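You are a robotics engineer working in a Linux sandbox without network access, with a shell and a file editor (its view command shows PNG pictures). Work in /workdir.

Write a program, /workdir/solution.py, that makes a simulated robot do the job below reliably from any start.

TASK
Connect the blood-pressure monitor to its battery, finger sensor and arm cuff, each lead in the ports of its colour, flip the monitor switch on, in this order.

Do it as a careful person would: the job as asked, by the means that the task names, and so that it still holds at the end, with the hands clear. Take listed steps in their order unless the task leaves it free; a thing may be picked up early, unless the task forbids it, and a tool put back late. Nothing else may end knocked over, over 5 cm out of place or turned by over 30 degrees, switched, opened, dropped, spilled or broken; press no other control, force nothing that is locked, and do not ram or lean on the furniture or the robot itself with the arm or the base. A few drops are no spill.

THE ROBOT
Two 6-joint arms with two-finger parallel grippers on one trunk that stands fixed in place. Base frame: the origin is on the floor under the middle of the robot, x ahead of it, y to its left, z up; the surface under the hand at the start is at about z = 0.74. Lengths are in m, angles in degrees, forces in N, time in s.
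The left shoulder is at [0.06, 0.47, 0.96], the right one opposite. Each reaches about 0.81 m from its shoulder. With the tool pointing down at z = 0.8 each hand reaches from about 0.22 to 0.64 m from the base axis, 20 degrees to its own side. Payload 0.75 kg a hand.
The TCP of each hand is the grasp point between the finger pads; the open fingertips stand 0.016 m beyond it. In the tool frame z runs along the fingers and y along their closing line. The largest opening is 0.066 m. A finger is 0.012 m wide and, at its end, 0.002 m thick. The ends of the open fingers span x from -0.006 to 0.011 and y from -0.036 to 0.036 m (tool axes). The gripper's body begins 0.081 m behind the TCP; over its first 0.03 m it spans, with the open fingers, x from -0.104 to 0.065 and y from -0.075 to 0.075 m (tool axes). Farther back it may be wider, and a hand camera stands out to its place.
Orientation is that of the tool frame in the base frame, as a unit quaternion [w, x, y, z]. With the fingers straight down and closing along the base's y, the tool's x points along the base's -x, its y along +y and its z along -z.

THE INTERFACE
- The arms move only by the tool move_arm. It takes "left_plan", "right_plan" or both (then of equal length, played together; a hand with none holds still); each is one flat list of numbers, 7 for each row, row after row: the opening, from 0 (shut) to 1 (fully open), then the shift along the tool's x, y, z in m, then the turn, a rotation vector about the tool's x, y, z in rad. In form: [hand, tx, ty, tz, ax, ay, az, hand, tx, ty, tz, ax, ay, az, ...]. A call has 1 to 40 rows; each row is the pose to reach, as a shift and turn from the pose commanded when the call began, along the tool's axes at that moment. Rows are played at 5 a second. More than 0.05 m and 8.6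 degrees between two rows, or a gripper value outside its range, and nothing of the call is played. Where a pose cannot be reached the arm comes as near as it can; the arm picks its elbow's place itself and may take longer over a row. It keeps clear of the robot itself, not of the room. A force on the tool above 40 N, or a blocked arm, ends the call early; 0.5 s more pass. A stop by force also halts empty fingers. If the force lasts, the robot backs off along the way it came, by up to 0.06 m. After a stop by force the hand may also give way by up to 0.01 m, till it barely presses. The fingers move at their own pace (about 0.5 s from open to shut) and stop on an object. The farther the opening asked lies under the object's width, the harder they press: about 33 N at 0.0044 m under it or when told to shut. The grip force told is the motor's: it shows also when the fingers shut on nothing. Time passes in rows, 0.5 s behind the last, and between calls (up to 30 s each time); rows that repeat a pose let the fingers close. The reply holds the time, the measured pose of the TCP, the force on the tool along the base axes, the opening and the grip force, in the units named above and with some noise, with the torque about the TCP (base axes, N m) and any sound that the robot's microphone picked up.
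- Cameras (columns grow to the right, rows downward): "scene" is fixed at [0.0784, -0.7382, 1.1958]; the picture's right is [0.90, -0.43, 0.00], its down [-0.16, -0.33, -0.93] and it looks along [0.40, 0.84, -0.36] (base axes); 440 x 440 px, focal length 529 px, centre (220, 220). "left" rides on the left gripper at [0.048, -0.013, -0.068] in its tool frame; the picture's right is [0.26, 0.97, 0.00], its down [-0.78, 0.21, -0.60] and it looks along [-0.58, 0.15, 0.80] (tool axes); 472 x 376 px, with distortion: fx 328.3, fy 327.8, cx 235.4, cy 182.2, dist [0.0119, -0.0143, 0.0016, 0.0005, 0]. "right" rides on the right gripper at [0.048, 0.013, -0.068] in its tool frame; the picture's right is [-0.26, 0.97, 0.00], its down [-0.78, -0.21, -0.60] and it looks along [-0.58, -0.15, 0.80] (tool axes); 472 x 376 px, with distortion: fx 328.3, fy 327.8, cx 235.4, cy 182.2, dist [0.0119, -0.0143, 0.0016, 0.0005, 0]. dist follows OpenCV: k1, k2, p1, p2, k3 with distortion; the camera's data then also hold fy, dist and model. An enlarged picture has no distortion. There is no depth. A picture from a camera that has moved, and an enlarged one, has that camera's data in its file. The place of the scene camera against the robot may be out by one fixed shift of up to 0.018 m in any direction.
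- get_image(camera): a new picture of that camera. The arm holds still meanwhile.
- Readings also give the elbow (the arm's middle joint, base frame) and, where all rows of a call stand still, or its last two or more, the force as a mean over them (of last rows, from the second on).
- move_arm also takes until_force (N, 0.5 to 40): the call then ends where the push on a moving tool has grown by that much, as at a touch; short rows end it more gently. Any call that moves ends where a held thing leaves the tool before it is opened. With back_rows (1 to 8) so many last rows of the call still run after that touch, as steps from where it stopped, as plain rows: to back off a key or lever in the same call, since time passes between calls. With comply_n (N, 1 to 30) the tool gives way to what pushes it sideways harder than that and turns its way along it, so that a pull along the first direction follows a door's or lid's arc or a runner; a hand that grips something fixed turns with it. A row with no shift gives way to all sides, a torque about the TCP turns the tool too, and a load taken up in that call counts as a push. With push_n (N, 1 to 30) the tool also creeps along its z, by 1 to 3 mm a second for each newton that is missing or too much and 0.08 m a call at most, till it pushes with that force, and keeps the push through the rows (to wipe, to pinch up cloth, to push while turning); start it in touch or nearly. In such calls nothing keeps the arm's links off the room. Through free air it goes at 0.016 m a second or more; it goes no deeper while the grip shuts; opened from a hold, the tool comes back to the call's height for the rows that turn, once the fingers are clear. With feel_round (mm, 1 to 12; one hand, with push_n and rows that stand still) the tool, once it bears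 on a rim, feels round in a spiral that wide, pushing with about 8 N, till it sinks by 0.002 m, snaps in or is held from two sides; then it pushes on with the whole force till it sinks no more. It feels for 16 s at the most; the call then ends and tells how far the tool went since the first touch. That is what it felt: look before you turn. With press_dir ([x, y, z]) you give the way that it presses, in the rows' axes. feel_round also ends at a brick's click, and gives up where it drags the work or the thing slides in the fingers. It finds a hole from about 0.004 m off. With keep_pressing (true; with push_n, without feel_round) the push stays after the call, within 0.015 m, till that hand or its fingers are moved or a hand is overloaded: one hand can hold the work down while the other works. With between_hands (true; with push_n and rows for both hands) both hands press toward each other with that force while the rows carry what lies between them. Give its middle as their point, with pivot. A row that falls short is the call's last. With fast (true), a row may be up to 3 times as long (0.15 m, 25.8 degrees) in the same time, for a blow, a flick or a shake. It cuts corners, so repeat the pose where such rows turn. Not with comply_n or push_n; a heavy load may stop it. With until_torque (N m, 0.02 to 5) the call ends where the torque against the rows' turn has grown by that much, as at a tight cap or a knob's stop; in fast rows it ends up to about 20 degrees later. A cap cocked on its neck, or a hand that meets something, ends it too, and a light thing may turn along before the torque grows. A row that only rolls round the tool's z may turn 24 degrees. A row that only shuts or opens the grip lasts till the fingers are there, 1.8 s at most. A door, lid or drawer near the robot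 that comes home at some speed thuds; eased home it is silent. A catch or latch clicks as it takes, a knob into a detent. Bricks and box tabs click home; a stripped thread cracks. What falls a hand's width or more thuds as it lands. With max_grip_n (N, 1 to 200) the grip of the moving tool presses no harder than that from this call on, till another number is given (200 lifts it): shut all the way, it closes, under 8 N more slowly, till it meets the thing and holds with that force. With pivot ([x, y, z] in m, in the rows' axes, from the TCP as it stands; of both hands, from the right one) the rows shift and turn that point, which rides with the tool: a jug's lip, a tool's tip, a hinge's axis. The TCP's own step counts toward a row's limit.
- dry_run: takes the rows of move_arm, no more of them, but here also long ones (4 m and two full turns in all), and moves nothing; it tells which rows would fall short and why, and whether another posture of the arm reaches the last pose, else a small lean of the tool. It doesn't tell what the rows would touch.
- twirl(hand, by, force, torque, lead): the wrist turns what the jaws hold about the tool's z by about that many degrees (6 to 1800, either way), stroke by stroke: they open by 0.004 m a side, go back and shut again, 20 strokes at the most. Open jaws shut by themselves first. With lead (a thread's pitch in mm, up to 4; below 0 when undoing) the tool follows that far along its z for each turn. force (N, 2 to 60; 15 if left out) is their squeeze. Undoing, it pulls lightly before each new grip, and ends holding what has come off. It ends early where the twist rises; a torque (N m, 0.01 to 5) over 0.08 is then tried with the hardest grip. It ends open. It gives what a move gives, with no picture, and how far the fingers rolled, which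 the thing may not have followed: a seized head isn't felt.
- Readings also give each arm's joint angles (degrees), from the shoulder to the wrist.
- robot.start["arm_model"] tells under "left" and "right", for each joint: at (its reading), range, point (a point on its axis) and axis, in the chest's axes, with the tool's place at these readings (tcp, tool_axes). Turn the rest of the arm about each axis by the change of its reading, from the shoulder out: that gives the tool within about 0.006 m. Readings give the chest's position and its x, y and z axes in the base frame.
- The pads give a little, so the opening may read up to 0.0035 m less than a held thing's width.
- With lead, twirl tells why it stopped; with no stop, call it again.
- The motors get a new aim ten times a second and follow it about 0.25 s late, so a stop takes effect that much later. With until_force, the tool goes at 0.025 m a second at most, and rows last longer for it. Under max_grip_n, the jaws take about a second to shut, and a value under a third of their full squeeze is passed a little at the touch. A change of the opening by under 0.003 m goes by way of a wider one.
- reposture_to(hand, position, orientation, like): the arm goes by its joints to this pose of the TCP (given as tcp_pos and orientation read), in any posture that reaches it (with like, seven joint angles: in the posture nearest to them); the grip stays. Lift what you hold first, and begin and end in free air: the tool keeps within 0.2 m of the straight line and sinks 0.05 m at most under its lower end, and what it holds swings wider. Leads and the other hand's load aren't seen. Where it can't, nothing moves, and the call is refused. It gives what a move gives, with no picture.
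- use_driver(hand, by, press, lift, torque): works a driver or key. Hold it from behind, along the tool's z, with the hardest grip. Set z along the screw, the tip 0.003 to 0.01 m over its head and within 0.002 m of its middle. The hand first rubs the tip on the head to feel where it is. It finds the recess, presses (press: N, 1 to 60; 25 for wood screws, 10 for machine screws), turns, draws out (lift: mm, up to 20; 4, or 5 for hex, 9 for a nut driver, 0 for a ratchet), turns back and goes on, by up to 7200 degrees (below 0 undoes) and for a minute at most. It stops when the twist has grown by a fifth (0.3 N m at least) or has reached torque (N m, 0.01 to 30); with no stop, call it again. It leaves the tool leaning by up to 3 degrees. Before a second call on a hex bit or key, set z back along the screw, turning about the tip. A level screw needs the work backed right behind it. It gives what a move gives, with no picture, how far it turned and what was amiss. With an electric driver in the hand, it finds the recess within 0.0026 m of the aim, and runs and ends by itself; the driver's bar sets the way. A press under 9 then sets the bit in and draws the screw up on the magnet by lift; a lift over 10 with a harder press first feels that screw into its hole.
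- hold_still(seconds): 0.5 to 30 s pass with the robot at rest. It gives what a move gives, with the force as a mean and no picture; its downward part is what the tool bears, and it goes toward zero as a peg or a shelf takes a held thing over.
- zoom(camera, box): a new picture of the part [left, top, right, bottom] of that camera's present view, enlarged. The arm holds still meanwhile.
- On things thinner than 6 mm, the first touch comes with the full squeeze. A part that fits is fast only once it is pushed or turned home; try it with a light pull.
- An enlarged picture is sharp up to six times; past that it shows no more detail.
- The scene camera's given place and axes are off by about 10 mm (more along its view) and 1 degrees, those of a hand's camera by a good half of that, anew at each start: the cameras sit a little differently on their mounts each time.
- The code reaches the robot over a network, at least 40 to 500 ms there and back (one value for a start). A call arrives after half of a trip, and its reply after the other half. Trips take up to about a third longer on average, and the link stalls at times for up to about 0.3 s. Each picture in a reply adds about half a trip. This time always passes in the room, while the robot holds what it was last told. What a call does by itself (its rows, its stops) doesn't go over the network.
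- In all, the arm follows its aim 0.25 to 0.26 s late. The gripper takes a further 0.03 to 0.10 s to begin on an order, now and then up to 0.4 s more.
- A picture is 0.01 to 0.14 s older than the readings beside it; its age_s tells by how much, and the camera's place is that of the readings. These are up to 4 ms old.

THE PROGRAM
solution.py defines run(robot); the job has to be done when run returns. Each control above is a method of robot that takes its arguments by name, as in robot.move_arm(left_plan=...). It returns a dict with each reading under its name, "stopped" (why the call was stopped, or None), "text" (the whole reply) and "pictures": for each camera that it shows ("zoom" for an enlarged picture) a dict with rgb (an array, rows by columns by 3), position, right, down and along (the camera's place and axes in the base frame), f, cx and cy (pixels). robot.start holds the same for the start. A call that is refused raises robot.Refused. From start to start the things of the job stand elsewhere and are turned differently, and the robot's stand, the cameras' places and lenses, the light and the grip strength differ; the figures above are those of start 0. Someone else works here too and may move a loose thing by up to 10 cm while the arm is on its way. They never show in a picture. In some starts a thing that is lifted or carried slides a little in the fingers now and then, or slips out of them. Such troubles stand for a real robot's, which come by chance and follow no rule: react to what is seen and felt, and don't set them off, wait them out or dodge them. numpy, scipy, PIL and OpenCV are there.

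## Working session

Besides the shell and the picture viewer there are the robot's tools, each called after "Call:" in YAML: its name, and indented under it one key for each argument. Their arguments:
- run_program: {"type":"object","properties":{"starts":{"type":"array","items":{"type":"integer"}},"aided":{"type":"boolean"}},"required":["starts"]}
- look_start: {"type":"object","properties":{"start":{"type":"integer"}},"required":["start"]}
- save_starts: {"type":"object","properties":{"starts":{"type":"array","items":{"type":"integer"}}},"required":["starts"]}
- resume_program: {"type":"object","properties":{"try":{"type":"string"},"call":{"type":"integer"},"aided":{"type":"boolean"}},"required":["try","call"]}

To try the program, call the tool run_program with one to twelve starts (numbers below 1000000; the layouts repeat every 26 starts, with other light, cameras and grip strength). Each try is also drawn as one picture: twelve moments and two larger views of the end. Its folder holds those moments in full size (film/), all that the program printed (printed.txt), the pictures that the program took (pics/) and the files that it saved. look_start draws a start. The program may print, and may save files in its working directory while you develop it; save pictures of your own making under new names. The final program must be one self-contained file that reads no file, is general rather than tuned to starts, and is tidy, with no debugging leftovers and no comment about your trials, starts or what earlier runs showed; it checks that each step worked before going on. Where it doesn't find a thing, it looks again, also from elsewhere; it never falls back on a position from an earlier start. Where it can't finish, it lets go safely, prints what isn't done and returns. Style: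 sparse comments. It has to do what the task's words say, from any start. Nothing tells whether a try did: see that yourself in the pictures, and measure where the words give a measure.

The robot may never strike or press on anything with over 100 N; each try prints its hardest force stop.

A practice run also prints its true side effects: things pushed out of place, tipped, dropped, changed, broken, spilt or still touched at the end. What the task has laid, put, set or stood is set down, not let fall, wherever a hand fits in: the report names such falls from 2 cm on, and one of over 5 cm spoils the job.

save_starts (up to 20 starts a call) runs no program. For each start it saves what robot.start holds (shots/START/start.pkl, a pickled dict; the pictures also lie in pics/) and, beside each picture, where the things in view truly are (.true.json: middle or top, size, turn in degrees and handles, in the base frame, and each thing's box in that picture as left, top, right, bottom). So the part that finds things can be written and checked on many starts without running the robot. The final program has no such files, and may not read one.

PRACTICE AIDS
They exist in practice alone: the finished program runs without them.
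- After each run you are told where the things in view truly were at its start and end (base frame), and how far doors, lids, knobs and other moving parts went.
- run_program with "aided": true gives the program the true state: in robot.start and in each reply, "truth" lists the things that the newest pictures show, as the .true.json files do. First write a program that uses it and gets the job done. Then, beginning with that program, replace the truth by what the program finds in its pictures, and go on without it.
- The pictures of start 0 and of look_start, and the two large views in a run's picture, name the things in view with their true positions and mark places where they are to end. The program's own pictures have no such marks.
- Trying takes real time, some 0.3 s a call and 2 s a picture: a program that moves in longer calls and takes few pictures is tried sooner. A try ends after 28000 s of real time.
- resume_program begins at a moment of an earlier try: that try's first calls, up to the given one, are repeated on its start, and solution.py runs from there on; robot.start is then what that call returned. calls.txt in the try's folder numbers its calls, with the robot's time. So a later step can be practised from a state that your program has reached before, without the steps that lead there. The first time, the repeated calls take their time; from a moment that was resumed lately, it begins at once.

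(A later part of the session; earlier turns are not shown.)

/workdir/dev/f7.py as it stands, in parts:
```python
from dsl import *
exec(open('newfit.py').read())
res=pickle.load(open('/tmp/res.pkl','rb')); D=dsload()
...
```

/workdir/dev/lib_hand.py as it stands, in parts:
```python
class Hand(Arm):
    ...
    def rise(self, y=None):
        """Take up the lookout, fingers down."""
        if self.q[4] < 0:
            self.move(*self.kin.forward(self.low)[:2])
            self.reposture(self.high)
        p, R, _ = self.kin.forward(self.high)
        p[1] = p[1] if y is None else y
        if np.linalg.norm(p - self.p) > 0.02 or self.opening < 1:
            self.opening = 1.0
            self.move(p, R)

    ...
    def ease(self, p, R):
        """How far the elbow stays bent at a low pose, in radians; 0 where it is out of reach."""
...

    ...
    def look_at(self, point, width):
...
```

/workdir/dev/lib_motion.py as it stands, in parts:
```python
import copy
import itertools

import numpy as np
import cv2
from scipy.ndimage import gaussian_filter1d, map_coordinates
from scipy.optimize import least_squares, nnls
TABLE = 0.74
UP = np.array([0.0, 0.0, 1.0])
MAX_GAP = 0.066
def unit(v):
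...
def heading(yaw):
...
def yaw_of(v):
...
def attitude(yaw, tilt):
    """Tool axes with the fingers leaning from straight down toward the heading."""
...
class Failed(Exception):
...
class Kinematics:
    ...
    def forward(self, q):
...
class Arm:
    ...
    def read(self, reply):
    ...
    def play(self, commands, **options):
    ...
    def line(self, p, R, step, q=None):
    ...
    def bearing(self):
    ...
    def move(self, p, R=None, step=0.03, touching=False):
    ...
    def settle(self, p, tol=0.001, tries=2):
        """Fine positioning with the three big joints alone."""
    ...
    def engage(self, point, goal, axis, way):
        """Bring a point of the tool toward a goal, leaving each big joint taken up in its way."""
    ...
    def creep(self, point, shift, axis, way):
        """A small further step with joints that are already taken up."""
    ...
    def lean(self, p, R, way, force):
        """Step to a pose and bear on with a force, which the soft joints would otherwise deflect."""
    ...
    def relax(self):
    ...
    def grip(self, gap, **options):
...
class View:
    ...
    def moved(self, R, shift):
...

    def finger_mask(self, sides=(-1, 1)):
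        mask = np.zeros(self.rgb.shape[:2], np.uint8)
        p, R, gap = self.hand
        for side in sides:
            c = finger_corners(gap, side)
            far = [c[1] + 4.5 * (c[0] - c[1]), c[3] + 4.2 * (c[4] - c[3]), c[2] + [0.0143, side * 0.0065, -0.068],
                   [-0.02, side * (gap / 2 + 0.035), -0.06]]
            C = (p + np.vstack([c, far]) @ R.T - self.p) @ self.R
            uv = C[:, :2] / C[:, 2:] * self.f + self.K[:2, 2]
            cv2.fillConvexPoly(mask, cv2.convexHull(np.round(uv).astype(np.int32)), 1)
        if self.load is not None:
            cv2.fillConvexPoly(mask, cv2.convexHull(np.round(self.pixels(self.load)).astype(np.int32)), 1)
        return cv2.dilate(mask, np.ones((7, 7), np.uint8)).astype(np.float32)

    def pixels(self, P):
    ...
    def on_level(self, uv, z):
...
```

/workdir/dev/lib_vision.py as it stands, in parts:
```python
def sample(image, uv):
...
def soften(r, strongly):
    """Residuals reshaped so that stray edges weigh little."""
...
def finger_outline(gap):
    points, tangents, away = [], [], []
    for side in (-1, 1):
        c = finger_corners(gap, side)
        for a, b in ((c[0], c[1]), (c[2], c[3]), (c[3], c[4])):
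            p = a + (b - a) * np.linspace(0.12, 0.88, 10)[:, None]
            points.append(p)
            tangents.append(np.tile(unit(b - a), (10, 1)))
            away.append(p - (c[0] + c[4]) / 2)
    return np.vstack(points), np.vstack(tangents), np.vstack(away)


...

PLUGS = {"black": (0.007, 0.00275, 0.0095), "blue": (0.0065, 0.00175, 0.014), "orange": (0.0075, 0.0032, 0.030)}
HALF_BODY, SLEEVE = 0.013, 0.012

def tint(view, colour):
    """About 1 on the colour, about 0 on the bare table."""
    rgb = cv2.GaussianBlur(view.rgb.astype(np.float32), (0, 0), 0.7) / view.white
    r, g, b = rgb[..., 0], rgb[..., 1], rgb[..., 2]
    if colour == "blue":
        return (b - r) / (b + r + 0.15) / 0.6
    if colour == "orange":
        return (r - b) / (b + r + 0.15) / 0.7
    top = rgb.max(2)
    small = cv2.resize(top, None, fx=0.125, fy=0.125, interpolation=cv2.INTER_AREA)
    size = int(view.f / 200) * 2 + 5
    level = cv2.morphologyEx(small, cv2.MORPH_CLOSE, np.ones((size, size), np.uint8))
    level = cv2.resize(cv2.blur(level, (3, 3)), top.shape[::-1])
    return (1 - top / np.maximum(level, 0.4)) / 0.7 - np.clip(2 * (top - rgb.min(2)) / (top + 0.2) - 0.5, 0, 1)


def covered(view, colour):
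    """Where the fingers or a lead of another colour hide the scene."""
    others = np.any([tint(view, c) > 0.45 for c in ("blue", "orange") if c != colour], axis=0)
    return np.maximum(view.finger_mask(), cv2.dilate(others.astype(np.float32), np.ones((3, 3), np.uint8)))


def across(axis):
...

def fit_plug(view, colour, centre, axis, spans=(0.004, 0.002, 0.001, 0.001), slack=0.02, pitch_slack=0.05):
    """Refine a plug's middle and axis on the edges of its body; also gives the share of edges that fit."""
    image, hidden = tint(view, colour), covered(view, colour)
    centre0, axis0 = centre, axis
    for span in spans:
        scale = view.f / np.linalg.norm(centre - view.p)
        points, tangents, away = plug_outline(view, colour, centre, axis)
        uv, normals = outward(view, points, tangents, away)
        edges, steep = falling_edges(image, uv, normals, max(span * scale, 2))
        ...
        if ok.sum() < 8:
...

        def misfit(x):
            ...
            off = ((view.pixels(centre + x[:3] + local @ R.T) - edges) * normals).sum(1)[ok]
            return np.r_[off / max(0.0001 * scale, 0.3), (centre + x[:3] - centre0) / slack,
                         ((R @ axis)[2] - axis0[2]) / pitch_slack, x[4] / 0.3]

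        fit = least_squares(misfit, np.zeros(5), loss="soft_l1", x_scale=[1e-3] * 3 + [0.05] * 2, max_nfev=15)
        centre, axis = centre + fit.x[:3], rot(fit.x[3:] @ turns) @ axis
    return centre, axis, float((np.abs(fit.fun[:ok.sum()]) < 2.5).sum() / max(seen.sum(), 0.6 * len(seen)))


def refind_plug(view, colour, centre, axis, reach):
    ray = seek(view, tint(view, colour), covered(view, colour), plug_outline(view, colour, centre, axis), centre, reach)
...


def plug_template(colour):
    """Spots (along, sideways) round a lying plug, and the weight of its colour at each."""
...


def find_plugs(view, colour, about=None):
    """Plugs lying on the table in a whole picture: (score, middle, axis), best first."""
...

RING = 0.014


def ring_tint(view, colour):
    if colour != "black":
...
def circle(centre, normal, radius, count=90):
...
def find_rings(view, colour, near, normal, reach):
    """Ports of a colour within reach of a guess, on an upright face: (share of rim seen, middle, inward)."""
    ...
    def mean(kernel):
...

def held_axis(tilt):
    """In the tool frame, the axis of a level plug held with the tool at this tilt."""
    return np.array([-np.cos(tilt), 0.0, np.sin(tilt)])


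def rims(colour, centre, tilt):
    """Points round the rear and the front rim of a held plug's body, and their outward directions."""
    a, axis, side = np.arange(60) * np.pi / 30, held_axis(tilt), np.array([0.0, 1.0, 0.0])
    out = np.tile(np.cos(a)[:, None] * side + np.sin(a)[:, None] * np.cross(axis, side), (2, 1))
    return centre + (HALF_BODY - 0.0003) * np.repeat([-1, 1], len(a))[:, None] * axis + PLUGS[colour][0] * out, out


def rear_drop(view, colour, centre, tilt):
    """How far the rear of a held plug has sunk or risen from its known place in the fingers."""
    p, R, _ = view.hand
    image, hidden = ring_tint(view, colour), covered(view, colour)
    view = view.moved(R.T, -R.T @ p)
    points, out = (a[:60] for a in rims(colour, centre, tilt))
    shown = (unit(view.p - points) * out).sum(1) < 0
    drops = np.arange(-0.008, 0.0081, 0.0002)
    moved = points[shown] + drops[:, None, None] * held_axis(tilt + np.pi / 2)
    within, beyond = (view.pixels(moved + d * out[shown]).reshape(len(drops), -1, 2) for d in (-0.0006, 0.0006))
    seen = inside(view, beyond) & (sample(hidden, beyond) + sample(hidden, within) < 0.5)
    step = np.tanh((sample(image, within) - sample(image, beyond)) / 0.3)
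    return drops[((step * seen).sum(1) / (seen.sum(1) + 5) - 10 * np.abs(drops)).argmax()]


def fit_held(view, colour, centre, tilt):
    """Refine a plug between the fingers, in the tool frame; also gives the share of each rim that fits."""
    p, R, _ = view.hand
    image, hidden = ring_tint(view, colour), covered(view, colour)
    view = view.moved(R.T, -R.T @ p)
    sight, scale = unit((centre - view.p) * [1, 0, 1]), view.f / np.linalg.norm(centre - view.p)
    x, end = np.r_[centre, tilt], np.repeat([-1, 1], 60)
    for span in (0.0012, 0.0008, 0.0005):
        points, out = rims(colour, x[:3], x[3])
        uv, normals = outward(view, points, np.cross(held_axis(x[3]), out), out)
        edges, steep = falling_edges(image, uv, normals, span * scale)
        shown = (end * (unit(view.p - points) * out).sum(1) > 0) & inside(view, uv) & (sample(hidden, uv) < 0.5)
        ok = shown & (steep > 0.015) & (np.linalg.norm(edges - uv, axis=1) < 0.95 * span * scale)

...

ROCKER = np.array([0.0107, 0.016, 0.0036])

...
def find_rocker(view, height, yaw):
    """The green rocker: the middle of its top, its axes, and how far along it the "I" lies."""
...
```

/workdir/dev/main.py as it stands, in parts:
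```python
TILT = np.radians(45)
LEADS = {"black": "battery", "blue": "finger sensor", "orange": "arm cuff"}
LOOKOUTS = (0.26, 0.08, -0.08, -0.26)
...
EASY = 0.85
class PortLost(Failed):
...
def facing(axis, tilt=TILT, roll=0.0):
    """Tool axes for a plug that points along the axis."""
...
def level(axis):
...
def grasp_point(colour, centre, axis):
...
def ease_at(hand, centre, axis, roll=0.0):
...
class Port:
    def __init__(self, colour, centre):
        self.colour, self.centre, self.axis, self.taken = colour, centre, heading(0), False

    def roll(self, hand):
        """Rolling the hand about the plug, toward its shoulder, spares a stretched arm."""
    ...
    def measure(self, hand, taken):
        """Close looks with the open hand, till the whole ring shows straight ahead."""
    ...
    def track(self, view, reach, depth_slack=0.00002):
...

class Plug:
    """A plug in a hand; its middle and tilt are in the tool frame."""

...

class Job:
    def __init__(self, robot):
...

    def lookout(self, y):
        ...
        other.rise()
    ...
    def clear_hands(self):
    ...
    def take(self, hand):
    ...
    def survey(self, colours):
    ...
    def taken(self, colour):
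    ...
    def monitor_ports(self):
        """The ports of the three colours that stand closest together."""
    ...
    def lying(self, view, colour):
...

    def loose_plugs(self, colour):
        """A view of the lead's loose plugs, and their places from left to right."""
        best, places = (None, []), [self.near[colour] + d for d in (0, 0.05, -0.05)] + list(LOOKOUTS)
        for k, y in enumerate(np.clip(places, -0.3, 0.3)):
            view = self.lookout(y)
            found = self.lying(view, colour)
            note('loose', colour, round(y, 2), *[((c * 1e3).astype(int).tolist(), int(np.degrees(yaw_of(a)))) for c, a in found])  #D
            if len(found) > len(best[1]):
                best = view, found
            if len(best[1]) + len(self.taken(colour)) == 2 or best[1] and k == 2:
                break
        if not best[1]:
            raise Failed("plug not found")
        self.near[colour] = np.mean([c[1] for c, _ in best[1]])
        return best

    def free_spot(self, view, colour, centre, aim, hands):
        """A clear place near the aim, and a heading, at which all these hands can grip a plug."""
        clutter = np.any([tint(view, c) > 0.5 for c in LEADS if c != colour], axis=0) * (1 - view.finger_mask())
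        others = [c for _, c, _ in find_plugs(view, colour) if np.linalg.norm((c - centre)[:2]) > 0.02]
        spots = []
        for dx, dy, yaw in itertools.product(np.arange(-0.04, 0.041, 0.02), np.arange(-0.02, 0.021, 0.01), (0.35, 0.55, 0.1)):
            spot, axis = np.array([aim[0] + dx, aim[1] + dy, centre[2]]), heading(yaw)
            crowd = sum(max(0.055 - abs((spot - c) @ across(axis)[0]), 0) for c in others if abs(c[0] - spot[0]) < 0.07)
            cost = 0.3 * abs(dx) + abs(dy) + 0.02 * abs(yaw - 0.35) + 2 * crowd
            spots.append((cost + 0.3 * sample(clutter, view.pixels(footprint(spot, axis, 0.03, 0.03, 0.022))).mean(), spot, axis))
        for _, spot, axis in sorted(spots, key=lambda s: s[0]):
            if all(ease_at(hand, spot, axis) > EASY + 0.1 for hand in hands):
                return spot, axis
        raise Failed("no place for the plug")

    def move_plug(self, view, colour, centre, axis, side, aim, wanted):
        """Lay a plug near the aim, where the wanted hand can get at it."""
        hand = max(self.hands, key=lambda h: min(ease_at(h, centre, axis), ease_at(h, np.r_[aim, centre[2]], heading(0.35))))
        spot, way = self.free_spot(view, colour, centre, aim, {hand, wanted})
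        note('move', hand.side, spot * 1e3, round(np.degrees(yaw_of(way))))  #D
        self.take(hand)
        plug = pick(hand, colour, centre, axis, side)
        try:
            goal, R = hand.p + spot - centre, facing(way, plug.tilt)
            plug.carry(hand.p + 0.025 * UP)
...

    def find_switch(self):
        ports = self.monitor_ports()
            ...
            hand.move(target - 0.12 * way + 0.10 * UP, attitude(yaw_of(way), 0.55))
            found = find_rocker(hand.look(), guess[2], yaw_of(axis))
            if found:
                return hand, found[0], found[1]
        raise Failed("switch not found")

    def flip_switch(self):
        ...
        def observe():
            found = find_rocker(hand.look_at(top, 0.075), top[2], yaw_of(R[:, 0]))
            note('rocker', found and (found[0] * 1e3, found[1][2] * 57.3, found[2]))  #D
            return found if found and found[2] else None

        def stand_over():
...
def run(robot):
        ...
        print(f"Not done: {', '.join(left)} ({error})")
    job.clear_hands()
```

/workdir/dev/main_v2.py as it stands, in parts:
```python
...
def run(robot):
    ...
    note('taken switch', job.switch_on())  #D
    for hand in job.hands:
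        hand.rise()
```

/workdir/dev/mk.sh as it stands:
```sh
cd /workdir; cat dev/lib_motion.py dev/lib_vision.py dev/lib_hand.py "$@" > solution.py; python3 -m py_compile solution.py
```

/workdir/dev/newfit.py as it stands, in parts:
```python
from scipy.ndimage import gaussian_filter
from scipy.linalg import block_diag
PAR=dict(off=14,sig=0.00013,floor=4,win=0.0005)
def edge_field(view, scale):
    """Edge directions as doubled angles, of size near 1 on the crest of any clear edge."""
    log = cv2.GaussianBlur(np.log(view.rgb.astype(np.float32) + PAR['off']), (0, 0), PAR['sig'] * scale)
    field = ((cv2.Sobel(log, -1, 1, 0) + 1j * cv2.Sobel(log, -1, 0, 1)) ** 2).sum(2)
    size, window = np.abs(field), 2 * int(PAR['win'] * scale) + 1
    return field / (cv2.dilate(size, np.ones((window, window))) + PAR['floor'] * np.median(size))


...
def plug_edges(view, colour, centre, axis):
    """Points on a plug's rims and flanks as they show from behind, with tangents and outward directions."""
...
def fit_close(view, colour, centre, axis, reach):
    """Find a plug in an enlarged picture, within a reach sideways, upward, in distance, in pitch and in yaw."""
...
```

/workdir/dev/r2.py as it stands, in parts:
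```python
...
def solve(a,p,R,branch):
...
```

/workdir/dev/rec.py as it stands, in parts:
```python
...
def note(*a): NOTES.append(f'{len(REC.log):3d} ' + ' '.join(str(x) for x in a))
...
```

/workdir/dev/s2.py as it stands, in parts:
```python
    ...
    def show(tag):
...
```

```bash
cd /workdir/dev; cp main.py main_v3.py; cp lib_vision.py lib_vision_v3.py; python3 - <<'E'
s=open('lib_motion.py').read()
s=s.replace("""import copy
import itertools
""","""import copy
import itertools
from contextlib import suppress
""").replace("from scipy.ndimage import gaussian_filter1d, map_coordinates","from scipy.linalg import block_diag\nfrom scipy.ndimage import gaussian_filter, gaussian_filter1d, map_coordinates")
s=s.replace("def finger_mask(self, sides=(-1, 1)):","def finger_mask(self):").replace("for side in sides:","for side in (-1, 1):")
open('lib_motion.py','w').write(s)

s=open('lib_vision.py').read()
n=open('newfit.py').read()
n=n[n.index('def edge_field'):].replace("PAR['off']","14").replace("PAR['sig']","0.00013").replace("PAR['win']","0.0005").replace("PAR['floor']","4")
i,j=s.index('def refind_plug'),s.index('def plug_template'); s=s[:i]+s[j:]
i,j=s.index('def held_axis'),s.index('ROCKER = '); s=s[:i]+s[j:]
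s=s.replace("RING = 0.014\n",n+"\n\nRING = 0.014\n")
s=s.replace("def fit_plug(view, colour, centre, axis, spans=(0.004, 0.002, 0.001, 0.001), slack=0.02, pitch_slack=0.05):","def fit_plug(view, colour, centre, axis):")
s=s.replace("""    centre0, axis0 = centre, axis
    for span in spans:
        scale = view.f / np.linalg.norm(centre - view.p)
        points, tangents, away = plug_outline""","""    guess = centre
    for span in (0.004, 0.002, 0.001, 0.001):
        scale = view.f / np.linalg.norm(centre - view.p)
        points, tangents, away = plug_outline""")
s=s.replace("""            return np.r_[off / max(0.0001 * scale, 0.3), (centre + x[:3] - centre0) / slack,
                         ((R @ axis)[2] - axis0[2]) / pitch_slack, x[4] / 0.3]

        fit = least_squares(misfit, np.zeros(5), loss="soft_l1", x_scale""","""            return np.r_[soften(off / max(0.0001 * scale, 0.3), False), (centre + x[:3] - guess) / 0.02,
                         (R @ axis)[2] / 0.05, x[4] / 0.3]

        fit = least_squares(misfit, np.zeros(5), x_scale""")
s=s.replace("float((np.abs(fit.fun[:ok.sum()]) < 2.5).sum() / max(seen.sum(), 0.6 * len(seen)))","float((np.abs(fit.fun[:ok.sum()]) < soften(2.5, False)).sum() / max(seen.sum(), 0.6 * len(seen)))")
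s=s.replace("HALF_BODY, SLEEVE = 0.013, 0.012","HALF_BODY = 0.013")
s=s.replace('''PLUGS = {"black"''','''# Radius of the body, radius and length of the pin.
PLUGS = {"black"''')
open('lib_vision.py','w').write(s)

s=open('lib_hand.py').read()
s=s.replace("""        if self.q[4] < 0:
            self.move(*self.kin""","""        if self.q[4] < 0:
            if self.p[2] < TABLE + 0.05:
                self.move(self.p + 0.04 * UP, step=0.012, touching=True)
            self.move(*self.kin""")
open('lib_hand.py','w').write(s)

s=open('main.py').read()
i,j=s.index('class Plug:'),s.index('class Job:')
s=s[:i]+'''def held_axis(tilt):
    """In the tool frame, the axis of a level plug held with the tool at this tilt."""
    return np.array([-np.cos(tilt), 0.0, np.sin(tilt)])


class Plug:
    """A plug in a hand; its middle and tilt are in the tool frame."""

    def __init__(self, hand, colour, centre, axis, clarity):
        self.hand, self.colour, self.clarity = hand, colour, clarity
        self.radius, _, self.pin = PLUGS[colour]
        self.centre, axis = hand.R.T @ (centre - hand.p) * [1, 0, 1], hand.R.T @ axis
        self.tilt = self.aimed_tilt = np.arctan2(axis[2], -axis[0])
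        self.trail = [(hand.p, hand.R)]

    def tip(self):
        return self.centre + (HALF_BODY + self.pin) * held_axis(self.tilt)

    def held(self):
        return self.hand.gap > 2 * self.radius - 0.004

    def look(self):
        """A picture past the plug, from which its place in the fingers is also taken anew."""
        hand, upright = self.hand, attitude(0, TILT)
        if not self.held() or hand.gap > 2 * self.radius + 0.0005:
            raise Failed("plug not gripped cleanly")
        view = hand.look_at(hand.p + hand.R @ self.centre + 0.003 * UP, 0.06)
        p, R, _ = view.hand
        local = view.moved(upright @ R.T, -upright @ R.T @ p)
        centre, axis, clarity = fit_close(local, self.colour, upright @ self.centre, upright @ held_axis(self.tilt),
                                          (0.0005, 0.007, 0.008, 0.35, 0.01))
        points, _, out = plug_edges(local, self.colour, centre, axis)
        hidden = sample(other_colours(view, self.colour), local.pixels(points - 0.0015 * out)).mean()
        note('held', centre * 1e3, round(45 - np.degrees(np.arcsin(axis[2])), 1), int(clarity * 100), round(hidden, 2), round(hand.gap * 1e3, 1))  #D
        if hidden > 0.1 or clarity < 0.48 * self.clarity:
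            raise Failed("plug not clear in the fingers")
        if abs(axis[2]) > 0.2 or not -0.0155 < centre[2] < -0.007 or abs(centre[0] - 0.003) > 0.008:
            raise Failed("plug slid in the fingers")
        centre, sight = upright.T @ centre, unit(self.centre - hand.mount.p)
        self.centre = centre - np.clip(0.6 * (centre - self.centre) @ sight, -0.001, 0.001) * sight
        self.tilt = TILT - np.arcsin(axis[2])
        body = [circle(centre + k * HALF_BODY * held_axis(self.tilt), held_axis(self.tilt), self.radius)[0] for k in (-1, 1)]
        view.load = p + np.vstack(body) @ R.T
        return view

    def askew(self):
        return abs(self.tilt - self.aimed_tilt) > 0.045

    def offset(self, port):
        """How deep the pin's tip is in the port, and how far it is off its axis."""
        off = self.hand.p + self.hand.R @ self.tip() - port.centre
        return off @ port.axis, off - (off @ port.axis) * port.axis

    def carry(self, p, R=None):
        self.hand.move(p, R, step=0.015)
        self.trail.append((self.hand.p, self.hand.R))

    def line_up(self, port):
        """Stand off the port with the wrist already set for the entry; gives each joint's way in."""
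        hand, R, self.aimed_tilt = self.hand, facing(port.axis, self.tilt, port.roll(self.hand)), self.tilt
        path = hand.line(port.centre + 0.003 * port.axis - R @ self.tip(), R, 0.02)
        if path is None:
            raise Failed("port out of reach")
        q = path[-1]
        way = np.sign(np.linalg.solve(hand.kin.forward(q)[2], np.r_[port.axis, 0, 0, 0]))
        for _ in range(4):
            p, R, J = hand.kin.forward(q)
            q[:3] += np.linalg.solve(J[:3, :3], port.centre - 0.05 * port.axis - p - R @ self.tip())
        hand.move(*hand.kin.forward(q)[:2], step=0.01)
        return way

    def approach(self, port, way):
        if not port.track(self.look(), 0.016, 0.003):
            raise PortLost("port lost from sight")
        for back, reach in ((0.034, 0.01), (0.02, 0.005)):
            if self.askew():
                return False
            self.hand.engage(self.tip(), port.centre - back * port.axis, port.axis, way)
            seen = port.track(self.look(), reach, 0.002 if back > 0.03 else 0.00002)
            note('aim', round(self.offset(port)[0] * 1e3, 1), self.offset(port)[1] * 1e3)  #D
        if not seen:
            raise PortLost("port lost from sight")
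        return True

    def feed(self, port, way):
        """Steer the pin into the hole in small steps, till it is in or bears on something."""
        hand, looks, behind = self.hand, [-0.0015, -0.0045, -0.01], 0.0
        for _ in range(32):
            if looks and self.offset(port)[0] > looks[-1]:
                looks.pop()
                port.track(self.look(), 0.003)
            depth, aside = self.offset(port)
            note('  feed', round(depth * 1e3, 1), aside * 1e3, round(behind * 1e3, 1), hand.force)  #D
            if self.askew() or depth > -0.003 and np.linalg.norm(aside) > 0.003:
                return False
            if depth > 0.004 or behind > 0.002:
                return depth > -0.004
            step = np.clip(-0.2 * depth, 0.0008, 0.003)
            hand.creep(self.tip(), step * port.axis - 0.6 * aside, port.axis, way)
            behind = max(0.85 * behind + min(step + depth - self.offset(port)[0], 0.001), 0)
        return False

    def feel(self, port):
        """Feel round for a hole that the pin has just missed."""
        hand, depth = self.hand, self.offset(port)[0]
        if depth > 0.004:
            return False
        r = (  #D
        hand.play([hand.qc] * 3, push_n=6, feel_round=3, press_dir=held_axis(self.tilt).tolist())
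        )  #D
        note('  FEEL', round(self.offset(port)[0] * 1e3, 1), self.offset(port)[1] * 1e3, hand.heard, r['stopped'][28:70])  #D
        return self.offset(port)[0] > depth + 0.0015

    def seat(self, port, way):
        """Press along the pin's axis, harder wherever it stalls, till it snaps home."""
        hand, R, base = self.hand, self.hand.R, self.hand.p
        depth, step, force = self.offset(port)[0], 0.002, 2.0
        for _ in range(40):
            entered = depth > (0.0052 if port.light else 0.004)
            if "snap" in hand.heard or force > (22 if entered else 5 if port.light else 8) or depth > self.pin + 0.01:
                break
            if port.light and entered:
                # Bearing down on the pin keeps a light device from sliding away.
                force = max(force, 5)
                hand.lean(base + ((hand.p - base) @ port.axis + 0.001) * port.axis, R, way, force * port.axis - 5 * UP)
            else:
                hand.lean(hand.p + step * port.axis, R, way, force * port.axis)
                base = hand.p
            gain, depth = self.offset(port)[0] - depth, self.offset(port)[0]
            note('  push', round(force), round(depth * 1e3, 1), self.offset(port)[1] * 1e3, hand.force, hand.heard)  #D
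            force += 1 if port.light and entered else 3 * (gain < 0.001)
            step = np.clip(gain + 0.0005, 0.001, 0.003)
        hand.relax()
        return "snap" in hand.heard

    def insert(self, port):
        hand = self.hand
        for attempt in range(4):
            way = self.line_up(port)
            hand.heard = ""
            try:
                port.taken = self.approach(port, way) and self.feed(port, way) and (
                    self.seat(port, way) or attempt > 0 and self.feel(port) and self.seat(port, way))
            finally:
                if not port.taken:
                    note('MISS', self.colour)  #D
                    hand.move(hand.p - max(self.offset(port)[0] + 0.03, 0.005) * port.axis, step=0.004, touching=True)
            if port.taken:
                return
        raise Failed("plug would not go home")

    def put_back(self):
        if self.held():
            for p, R in self.trail[:0:-1]:
                self.hand.move(p, R, step=0.015, touching=True)
            self.set_down(*self.trail[0])

    def set_down(self, p, R):
        self.hand.move(p + 0.008 * UP, R, step=0.008, touching=True)
        self.hand.move(p - 0.001 * UP, R, step=0.004, touching=True)
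        self.hand.relax()


def let_go(hand):
    hand.grip(0.028)
    hand.move(hand.p - 0.025 * level(hand.R[:, 2]) + 0.045 * UP, step=0.012, touching=True)


def sight(hand, colour, centre, axis, side):
    """Find a plug again from close by; side tells which of two is meant: 1 the left one, -1 the right one."""
    aim, asides = centre, [0.05, -0.05]
    for _ in range(5):
        hand.move(aim - 0.078 * axis + 0.062 * UP, facing(axis))
        view = hand.look()
        found = [f[1:] for f in find_plugs(view, colour, yaw_of(axis)) if np.linalg.norm(f[1] - centre) < 0.14][:2]
        note('plugs', *[((f[0] * 1e3).astype(int).tolist(), int(np.degrees(yaw_of(f[1])))) for f in found])  #D
        if found:
            place, way = max(found, key=lambda f: side * f[0][1] if side else -np.linalg.norm(f[0] - centre))
            place = (place + view.on_level(view.pixels(place), centre[2])[0]) / 2
            if np.linalg.norm((place - aim)[:2]) < (0.03 if len(found) > abs(side) else 0.018):
                return place, level(way)
            aim, axis = np.r_[place[:2], centre[2]], level(way)
        elif asides:
            aim = centre + asides.pop() * across(axis)[0]
    raise Failed("plug not seen")


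def pick(hand, colour, centre, axis, side):
    hand.opening = 1.0
    centre, axis = sight(hand, colour, centre, axis, side)
    reaches = [(0.006, 0.006, 0.025, 0.08, 0.11), (0.016, 0.016, 0.009, 0.03, 0.06)] + 3 * [(0.009, 0.009, 0.008, 0.03, 0.06)]
    for k, reach in enumerate(reaches):
        centre, axis, clarity = fit_close(hand.look_at(centre, 0.065), colour, centre, axis, reach)
        note('plug', hand.R.T @ (centre - hand.p) * 1e3, hand.R.T @ axis * 57.3, int(clarity * 100), hand.force)  #D
        if clarity < 0.3:
            raise Failed("plug not clear")
        goal = grasp_point(colour, centre, axis)
        if k == 4 or k > 1 and np.linalg.norm(goal - hand.p) < 0.002:
            break
        hand.opening = (0.03 if k else 0.042) / MAX_GAP
        if k == 0:
            hand.move(goal + 0.045 * UP - 0.01 * axis, facing(level(axis)), 0.015)
            hand.move(goal + 0.02 * UP - 0.01 * axis, facing(level(axis)), 0.008)
        elif k == 1:
            hand.move(goal + 0.004 * UP, facing(axis), 0.005, touching=True)
        if k:
            hand.settle(goal)
            if hand.bearing():
                hand.relax()
    plug = Plug(hand, colour, centre, axis, clarity)
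    note('lying', plug.centre * 1e3, round(np.degrees(plug.tilt), 1))  #D
    if hand.grip(0)["stopped"]:
        hand.grip(0)
    return plug


def footprint(centre, axis, behind, ahead, half_width):
    a, b = np.meshgrid(np.arange(-behind, ahead, 0.002), np.arange(-half_width, half_width + 0.001, 0.002))
    return centre + a.reshape(-1, 1) * axis + b.reshape(-1, 1) * across(axis)[0]


def clutter(view, colour):
    """Where leads of the other colours show."""
    return np.any([tint(view, c) > 0.55 for c in LEADS if c != colour], axis=0) * (1 - view.finger_mask())


def way_out(view, colour, centre, axis):
    """The direction that frees a plug from another lead where the fingers have to go; None if it lies clear."""
    spots = footprint(centre, axis, 0.024, 0.012, 0.016)
    crossed = sample(clutter(view, colour), view.pixels(spots)) > 0.5
    note('cover', round(crossed.mean(), 2))  #D
    return unit(centre - 0.008 * axis - spots[crossed].mean(0)) if crossed.mean() > 0.06 else None


'''+s[j:]
s=s.replace("self.colour, self.centre, self.axis, self.taken = colour, centre, heading(0), False","self.colour, self.centre, self.axis = colour, centre, heading(0)\n        self.taken = self.light = False")
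i,j=s.index('    def loose_plugs'),s.index('    def find_switch')
s=s[:i]+'''    def loose_plugs(self, colour):
        """A view of the lead's loose plugs, and their places from left to right."""
        best, places = (None, []), [self.near[colour] + d for d in (0, 0.05, -0.05)] + list(LOOKOUTS)
        for y in np.clip(places, -0.3, 0.3):
            view = self.lookout(y)
            found = self.lying(view, colour)
            note('loose', colour, round(y, 2), *[((c * 1e3).astype(int).tolist(), int(np.degrees(yaw_of(a)))) for c, a in found])  #D
            if len(found) > len(best[1]):
                best = view, found
            if len(best[1]) + len(self.taken(colour)) == 2:
                break
        if not best[1]:
            raise Failed("plug not found")
        self.near[colour] = np.mean([c[1] for c, _ in best[1]])
        return best

    def free_spots(self, view, colour, centre, aim, wanted):
        """Places near the aim, with headings, at which the wanted hand can grip a plug; the clearest first."""
        others = [c for _, c, _ in find_plugs(view, colour) if np.linalg.norm((c - centre)[:2]) > 0.02]
        crowded, spots = clutter(view, colour), []
        for dx, dy, yaw in itertools.product((-0.03, 0, 0.03), np.arange(-0.04, 0.041, 0.01), np.arange(-0.5, 0.51, 0.25)):
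            spot, axis = np.array([aim[0] + dx, aim[1] + dy, centre[2]]), heading(yaw)
            cost = 0.2 * abs(dx) + abs(dy) + 0.02 * abs(yaw)
            cost += 2 * sum(max(0.05 - abs((spot - c) @ across(axis)[0]), 0) for c in others if abs(c[0] - spot[0]) < 0.07)
            cost += 0.4 * sample(crowded, view.pixels(footprint(spot, axis, 0.035, 0.035, 0.026))).mean()
            spots.append((cost, spot, axis))
        return ((spot, axis) for _, spot, axis in sorted(spots, key=lambda s: s[0]) if ease_at(wanted, spot, axis) > 1.15)

    def move_plug(self, view, colour, centre, axis, side, aim, wanted, lift=0.025):
        """Lay a plug near the aim, where the wanted hand can get at it; gives where that is."""
        goal = np.r_[aim[:2], centre[2]]
        hand = max(self.hands, key=lambda h: min(ease_at(h, centre, axis), ease_at(h, goal, heading(-0.5 * h.sign)) + 0.1))
        self.take(hand)
        plug = pick(hand, colour, centre, axis, side)
        try:
            # The work posture reads places differently from the lookout, so only the shift is carried over.
            start, drift = hand.p, hand.p + hand.R @ plug.centre - centre
            spot, way = next(((s, a) for s, a in self.free_spots(view, colour, centre, goal, wanted)
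                              if ease_at(hand, s + drift, a) > EASY + 0.15), ((centre + goal) / 2, axis))
            note('move', hand.side, spot * 1e3, round(np.degrees(yaw_of(way))), drift * 1e3)  #D
            R = facing(way, plug.tilt)
            plug.carry(start + lift * UP)
            plug.carry(start + spot - centre + lift * UP, R)
            plug.set_down(start + spot - centre, R)
        except Failed:
            plug.put_back()
            raise
        finally:
            let_go(hand)
        return spot

    def berth(self, view, side):
        """Where the cuff lead's left (1) or right (-1) plug is safe from the other leads: between their loops, or inside the blue one."""
        power, pulse, cuff = self.monitor_ports()
        port = cuff if side > 0 else pulse
        rings = [c for _, c, _ in find_rings(view, port.colour, port.centre, heading(0), 0.07) if abs(c[1] - port.centre[1]) < 0.065]
        y = min(rings, key=lambda c: abs(c[1] - port.centre[1]), default=port.centre)[1]
        return np.array([0.41, y - 0.06 * power.axis[1] - 0.058 * (side < 0)])

    def stow(self, only_if_in_the_way=False):
        """Lay the cuff lead's plugs where the other leads will not come to hang over them."""
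        view, plugs = self.loose_plugs("orange")
        at, aims = {1: plugs[0][0], -1: plugs[-1][0]}, {side: self.berth(view, side) for side in (1, -1)}
        note('stow', aims[1] * 1e3, aims[-1] * 1e3)  #D
        if len(plugs) < 2 or only_if_in_the_way and at[1][1] < aims[1][1] + 0.02:
            return
        for side in (-1, 1) if at[-1][1] > aims[-1][1] else (1, -1):
            for _ in range(3):
                view, wanted = self.lookout((at[side][1] + aims[side][1]) / 2), self.hands[side < 0]
                plugs, aim = self.lying(view, "orange")[::side], self.berth(view, side)
                note('loose', side, aim * 1e3, *[((c * 1e3).astype(int).tolist(), int(np.degrees(yaw_of(a)))) for c, a in plugs])  #D
                if not plugs or len(plugs) < 2 and abs(plugs[0][0][1] - at[side][1]) > abs(plugs[0][0][1] - at[-side][1]):
                    continue
                at[side], axis = plugs[0]
                if np.all(np.abs(at[side][:2] - aim) < [0.055, 0.02]) and ease_at(wanted, at[side], axis) > EASY + 0.15:
                    break
                try:
                    at[side] = self.move_plug(view, "orange", at[side], axis, side, aim, wanted)
                except Failed as error:
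                    note('FAILED stow', error)  #D
                    continue
        self.near["orange"] = (at[1][1] + at[-1][1]) / 2

    def connect_end(self, colour, free_first):
        ports = [p for p in self.ports[colour] if not p.taken]
        view, plugs = self.loose_plugs(colour)
        side, (centre, axis) = 0, plugs[0]
        port = min(ports, key=lambda p: np.linalg.norm(p.centre - centre))
        if len(plugs) == 2:
            # First the end that need not pass the other plug, else the one with the shorter way.
            k = min((0, 1), key=lambda k: np.linalg.norm(ports[k].centre - plugs[k][0])
                    + ((ports[k].centre[1] - plugs[1 - k][0][1]) * (1 - 2 * k) < 0))
            side, port, (centre, axis) = 1 - 2 * k, ports[k], plugs[k]
        hand = max(self.hands, key=lambda h: min(port.ease(h), ease_at(h, centre, axis)) + 0.01 * port.ease(h))
        if port.ease(hand) < EASY - 0.2 or ease_at(hand, centre, axis) < EASY:
            hand = max(self.hands, key=port.ease)
            if ease_at(hand, centre, axis) < EASY:
                self.near[colour] = self.move_plug(view, colour, centre, axis, side, (0.39, 0.06 * hand.sign), hand)[1]
                return
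        out = way_out(view, colour, centre, axis)
        if free_first and out is not None:
            note('CROSSED', out * 10)  #D
            self.move_plug(view, colour, centre, axis, side, centre + 0.05 * out, hand, lift=0.004)
            return
        port.light = colour == "blue" and port not in self.monitor_ports()
        self.take(hand)
        port.measure(hand, self.taken(colour))
        plug = pick(hand, colour, centre, axis, side)
        try:
            plug.carry(hand.p + 0.033 * UP)
            plug.look()
            if abs(hand.p[1] - port.centre[1]) > 0.07:
                lane = min(hand.p[0], *(p.centre[0] - 0.115 for ports in self.ports.values() for p in ports))
                height = hand.p[2] + 0.028 * (colour == "orange")
                plug.carry([lane, hand.p[1], height])
                plug.carry([lane, port.centre[1], height], facing(level(port.axis)))
            plug.insert(port)
        except Failed:
            plug.put_back()
            raise
        finally:
            let_go(hand)
        if side:
            self.near[colour] = plugs[side > 0][0][1]

    def connect(self, colour):
        lost = False
        for attempt in range(10):
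            note('==', colour)  #D
            try:
                if lost or len(self.ports[colour]) < 2:
                    self.survey([colour])
                    lost = False
                if len(self.ports[colour]) == 2:
                    self.connect_end(colour, free_first=attempt % 3 < 2)
            except Failed as error:
                note('FAILED', colour, error)  #D
                lost = isinstance(error, PortLost)
            if len(self.taken(colour)) == 2:
                return
        raise Failed(f"the {colour} lead would not go in")

'''+s[j:]
s=s.replace("""            found = find_rocker(hand.look(), guess[2], yaw_of(axis))
            if found:
                return hand, found[0], found[1]""","""            view = hand.look()
            if found := find_rocker(view, guess[2], yaw_of(axis)):
                return hand, view.on_level(view.pixels(found[0]), (guess[2] + found[0][2]) / 2)[0], found[1]""")
s=s.replace("""            found = find_rocker(hand.look_at(top, 0.075), top[2], yaw_of(R[:, 0]))
""","""            found = find_rocker(hand.look_at(top, 0.075), top[2], yaw_of(R[:, 0]))
            if not found and (rough := find_rocker(hand.look(), top[2], yaw_of(R[:, 0]))):
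                found = find_rocker(hand.look_at(rough[0], 0.075), rough[0][2], yaw_of(R[:, 0]))
""")
s=s.replace("""            if colour == "blue":
                job.stow()
""","""            if colour != "orange":
                with suppress(Failed):
                    job.stow(only_if_in_the_way=colour == "black")
""")
s=s.replace("""    job.clear_hands()
""","""    for hand in job.hands:
        with suppress(Failed, robot.Refused):
            hand.rise()
""") if s.endswith("    job.clear_hands()\n") and s.count("    job.clear_hands()\n")==1 else 1/0
open('main.py','w').write(s)
s=open('lib_vision.py').read()
s=s.replace('''def covered(view, colour):
    """Where the fingers or a lead of another colour hide the scene."""
    others = np.any([tint(view, c) > 0.45 for c in ("blue", "orange") if c != colour], axis=0)
    return np.maximum(view.finger_mask(), cv2.dilate(others.astype(np.float32), np.ones((3, 3), np.uint8)))''','''def other_colours(view, colour):
    return np.any([tint(view, c) > 0.45 for c in ("blue", "orange") if c != colour], axis=0).astype(np.float32)


def covered(view, colour):
    """Where the fingers or a lead of another colour hide the scene."""
    return np.maximum(view.finger_mask(), cv2.dilate(other_colours(view, colour), np.ones((3, 3), np.uint8)))''')
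open('lib_vision.py','w').write(s)
E
cd ..; sh dev/mk.sh dev/main.py dev/rec.py; grep -n "def circle" -A6 dev/lib_vision.py; grep -n "def across" -A3 dev/lib_vision.py; python3 -m pyflakes solution.py 2>&1 | head
```

```text
309:def circle(centre, normal, radius, count=90):
310-    a = np.arange(count) * 2 * np.pi / count
311-    side, top = across(normal)
312-    out = np.cos(a)[:, None] * side + np.sin(a)[:, None] * top
313-    return centre + radius * out, np.cross(normal, out), out
314-
315-
121:def across(axis):
122-    side = unit(np.cross(UP, axis))
123-    return side, np.cross(axis, side)
124-
python3.13: No module named pyflakes
```

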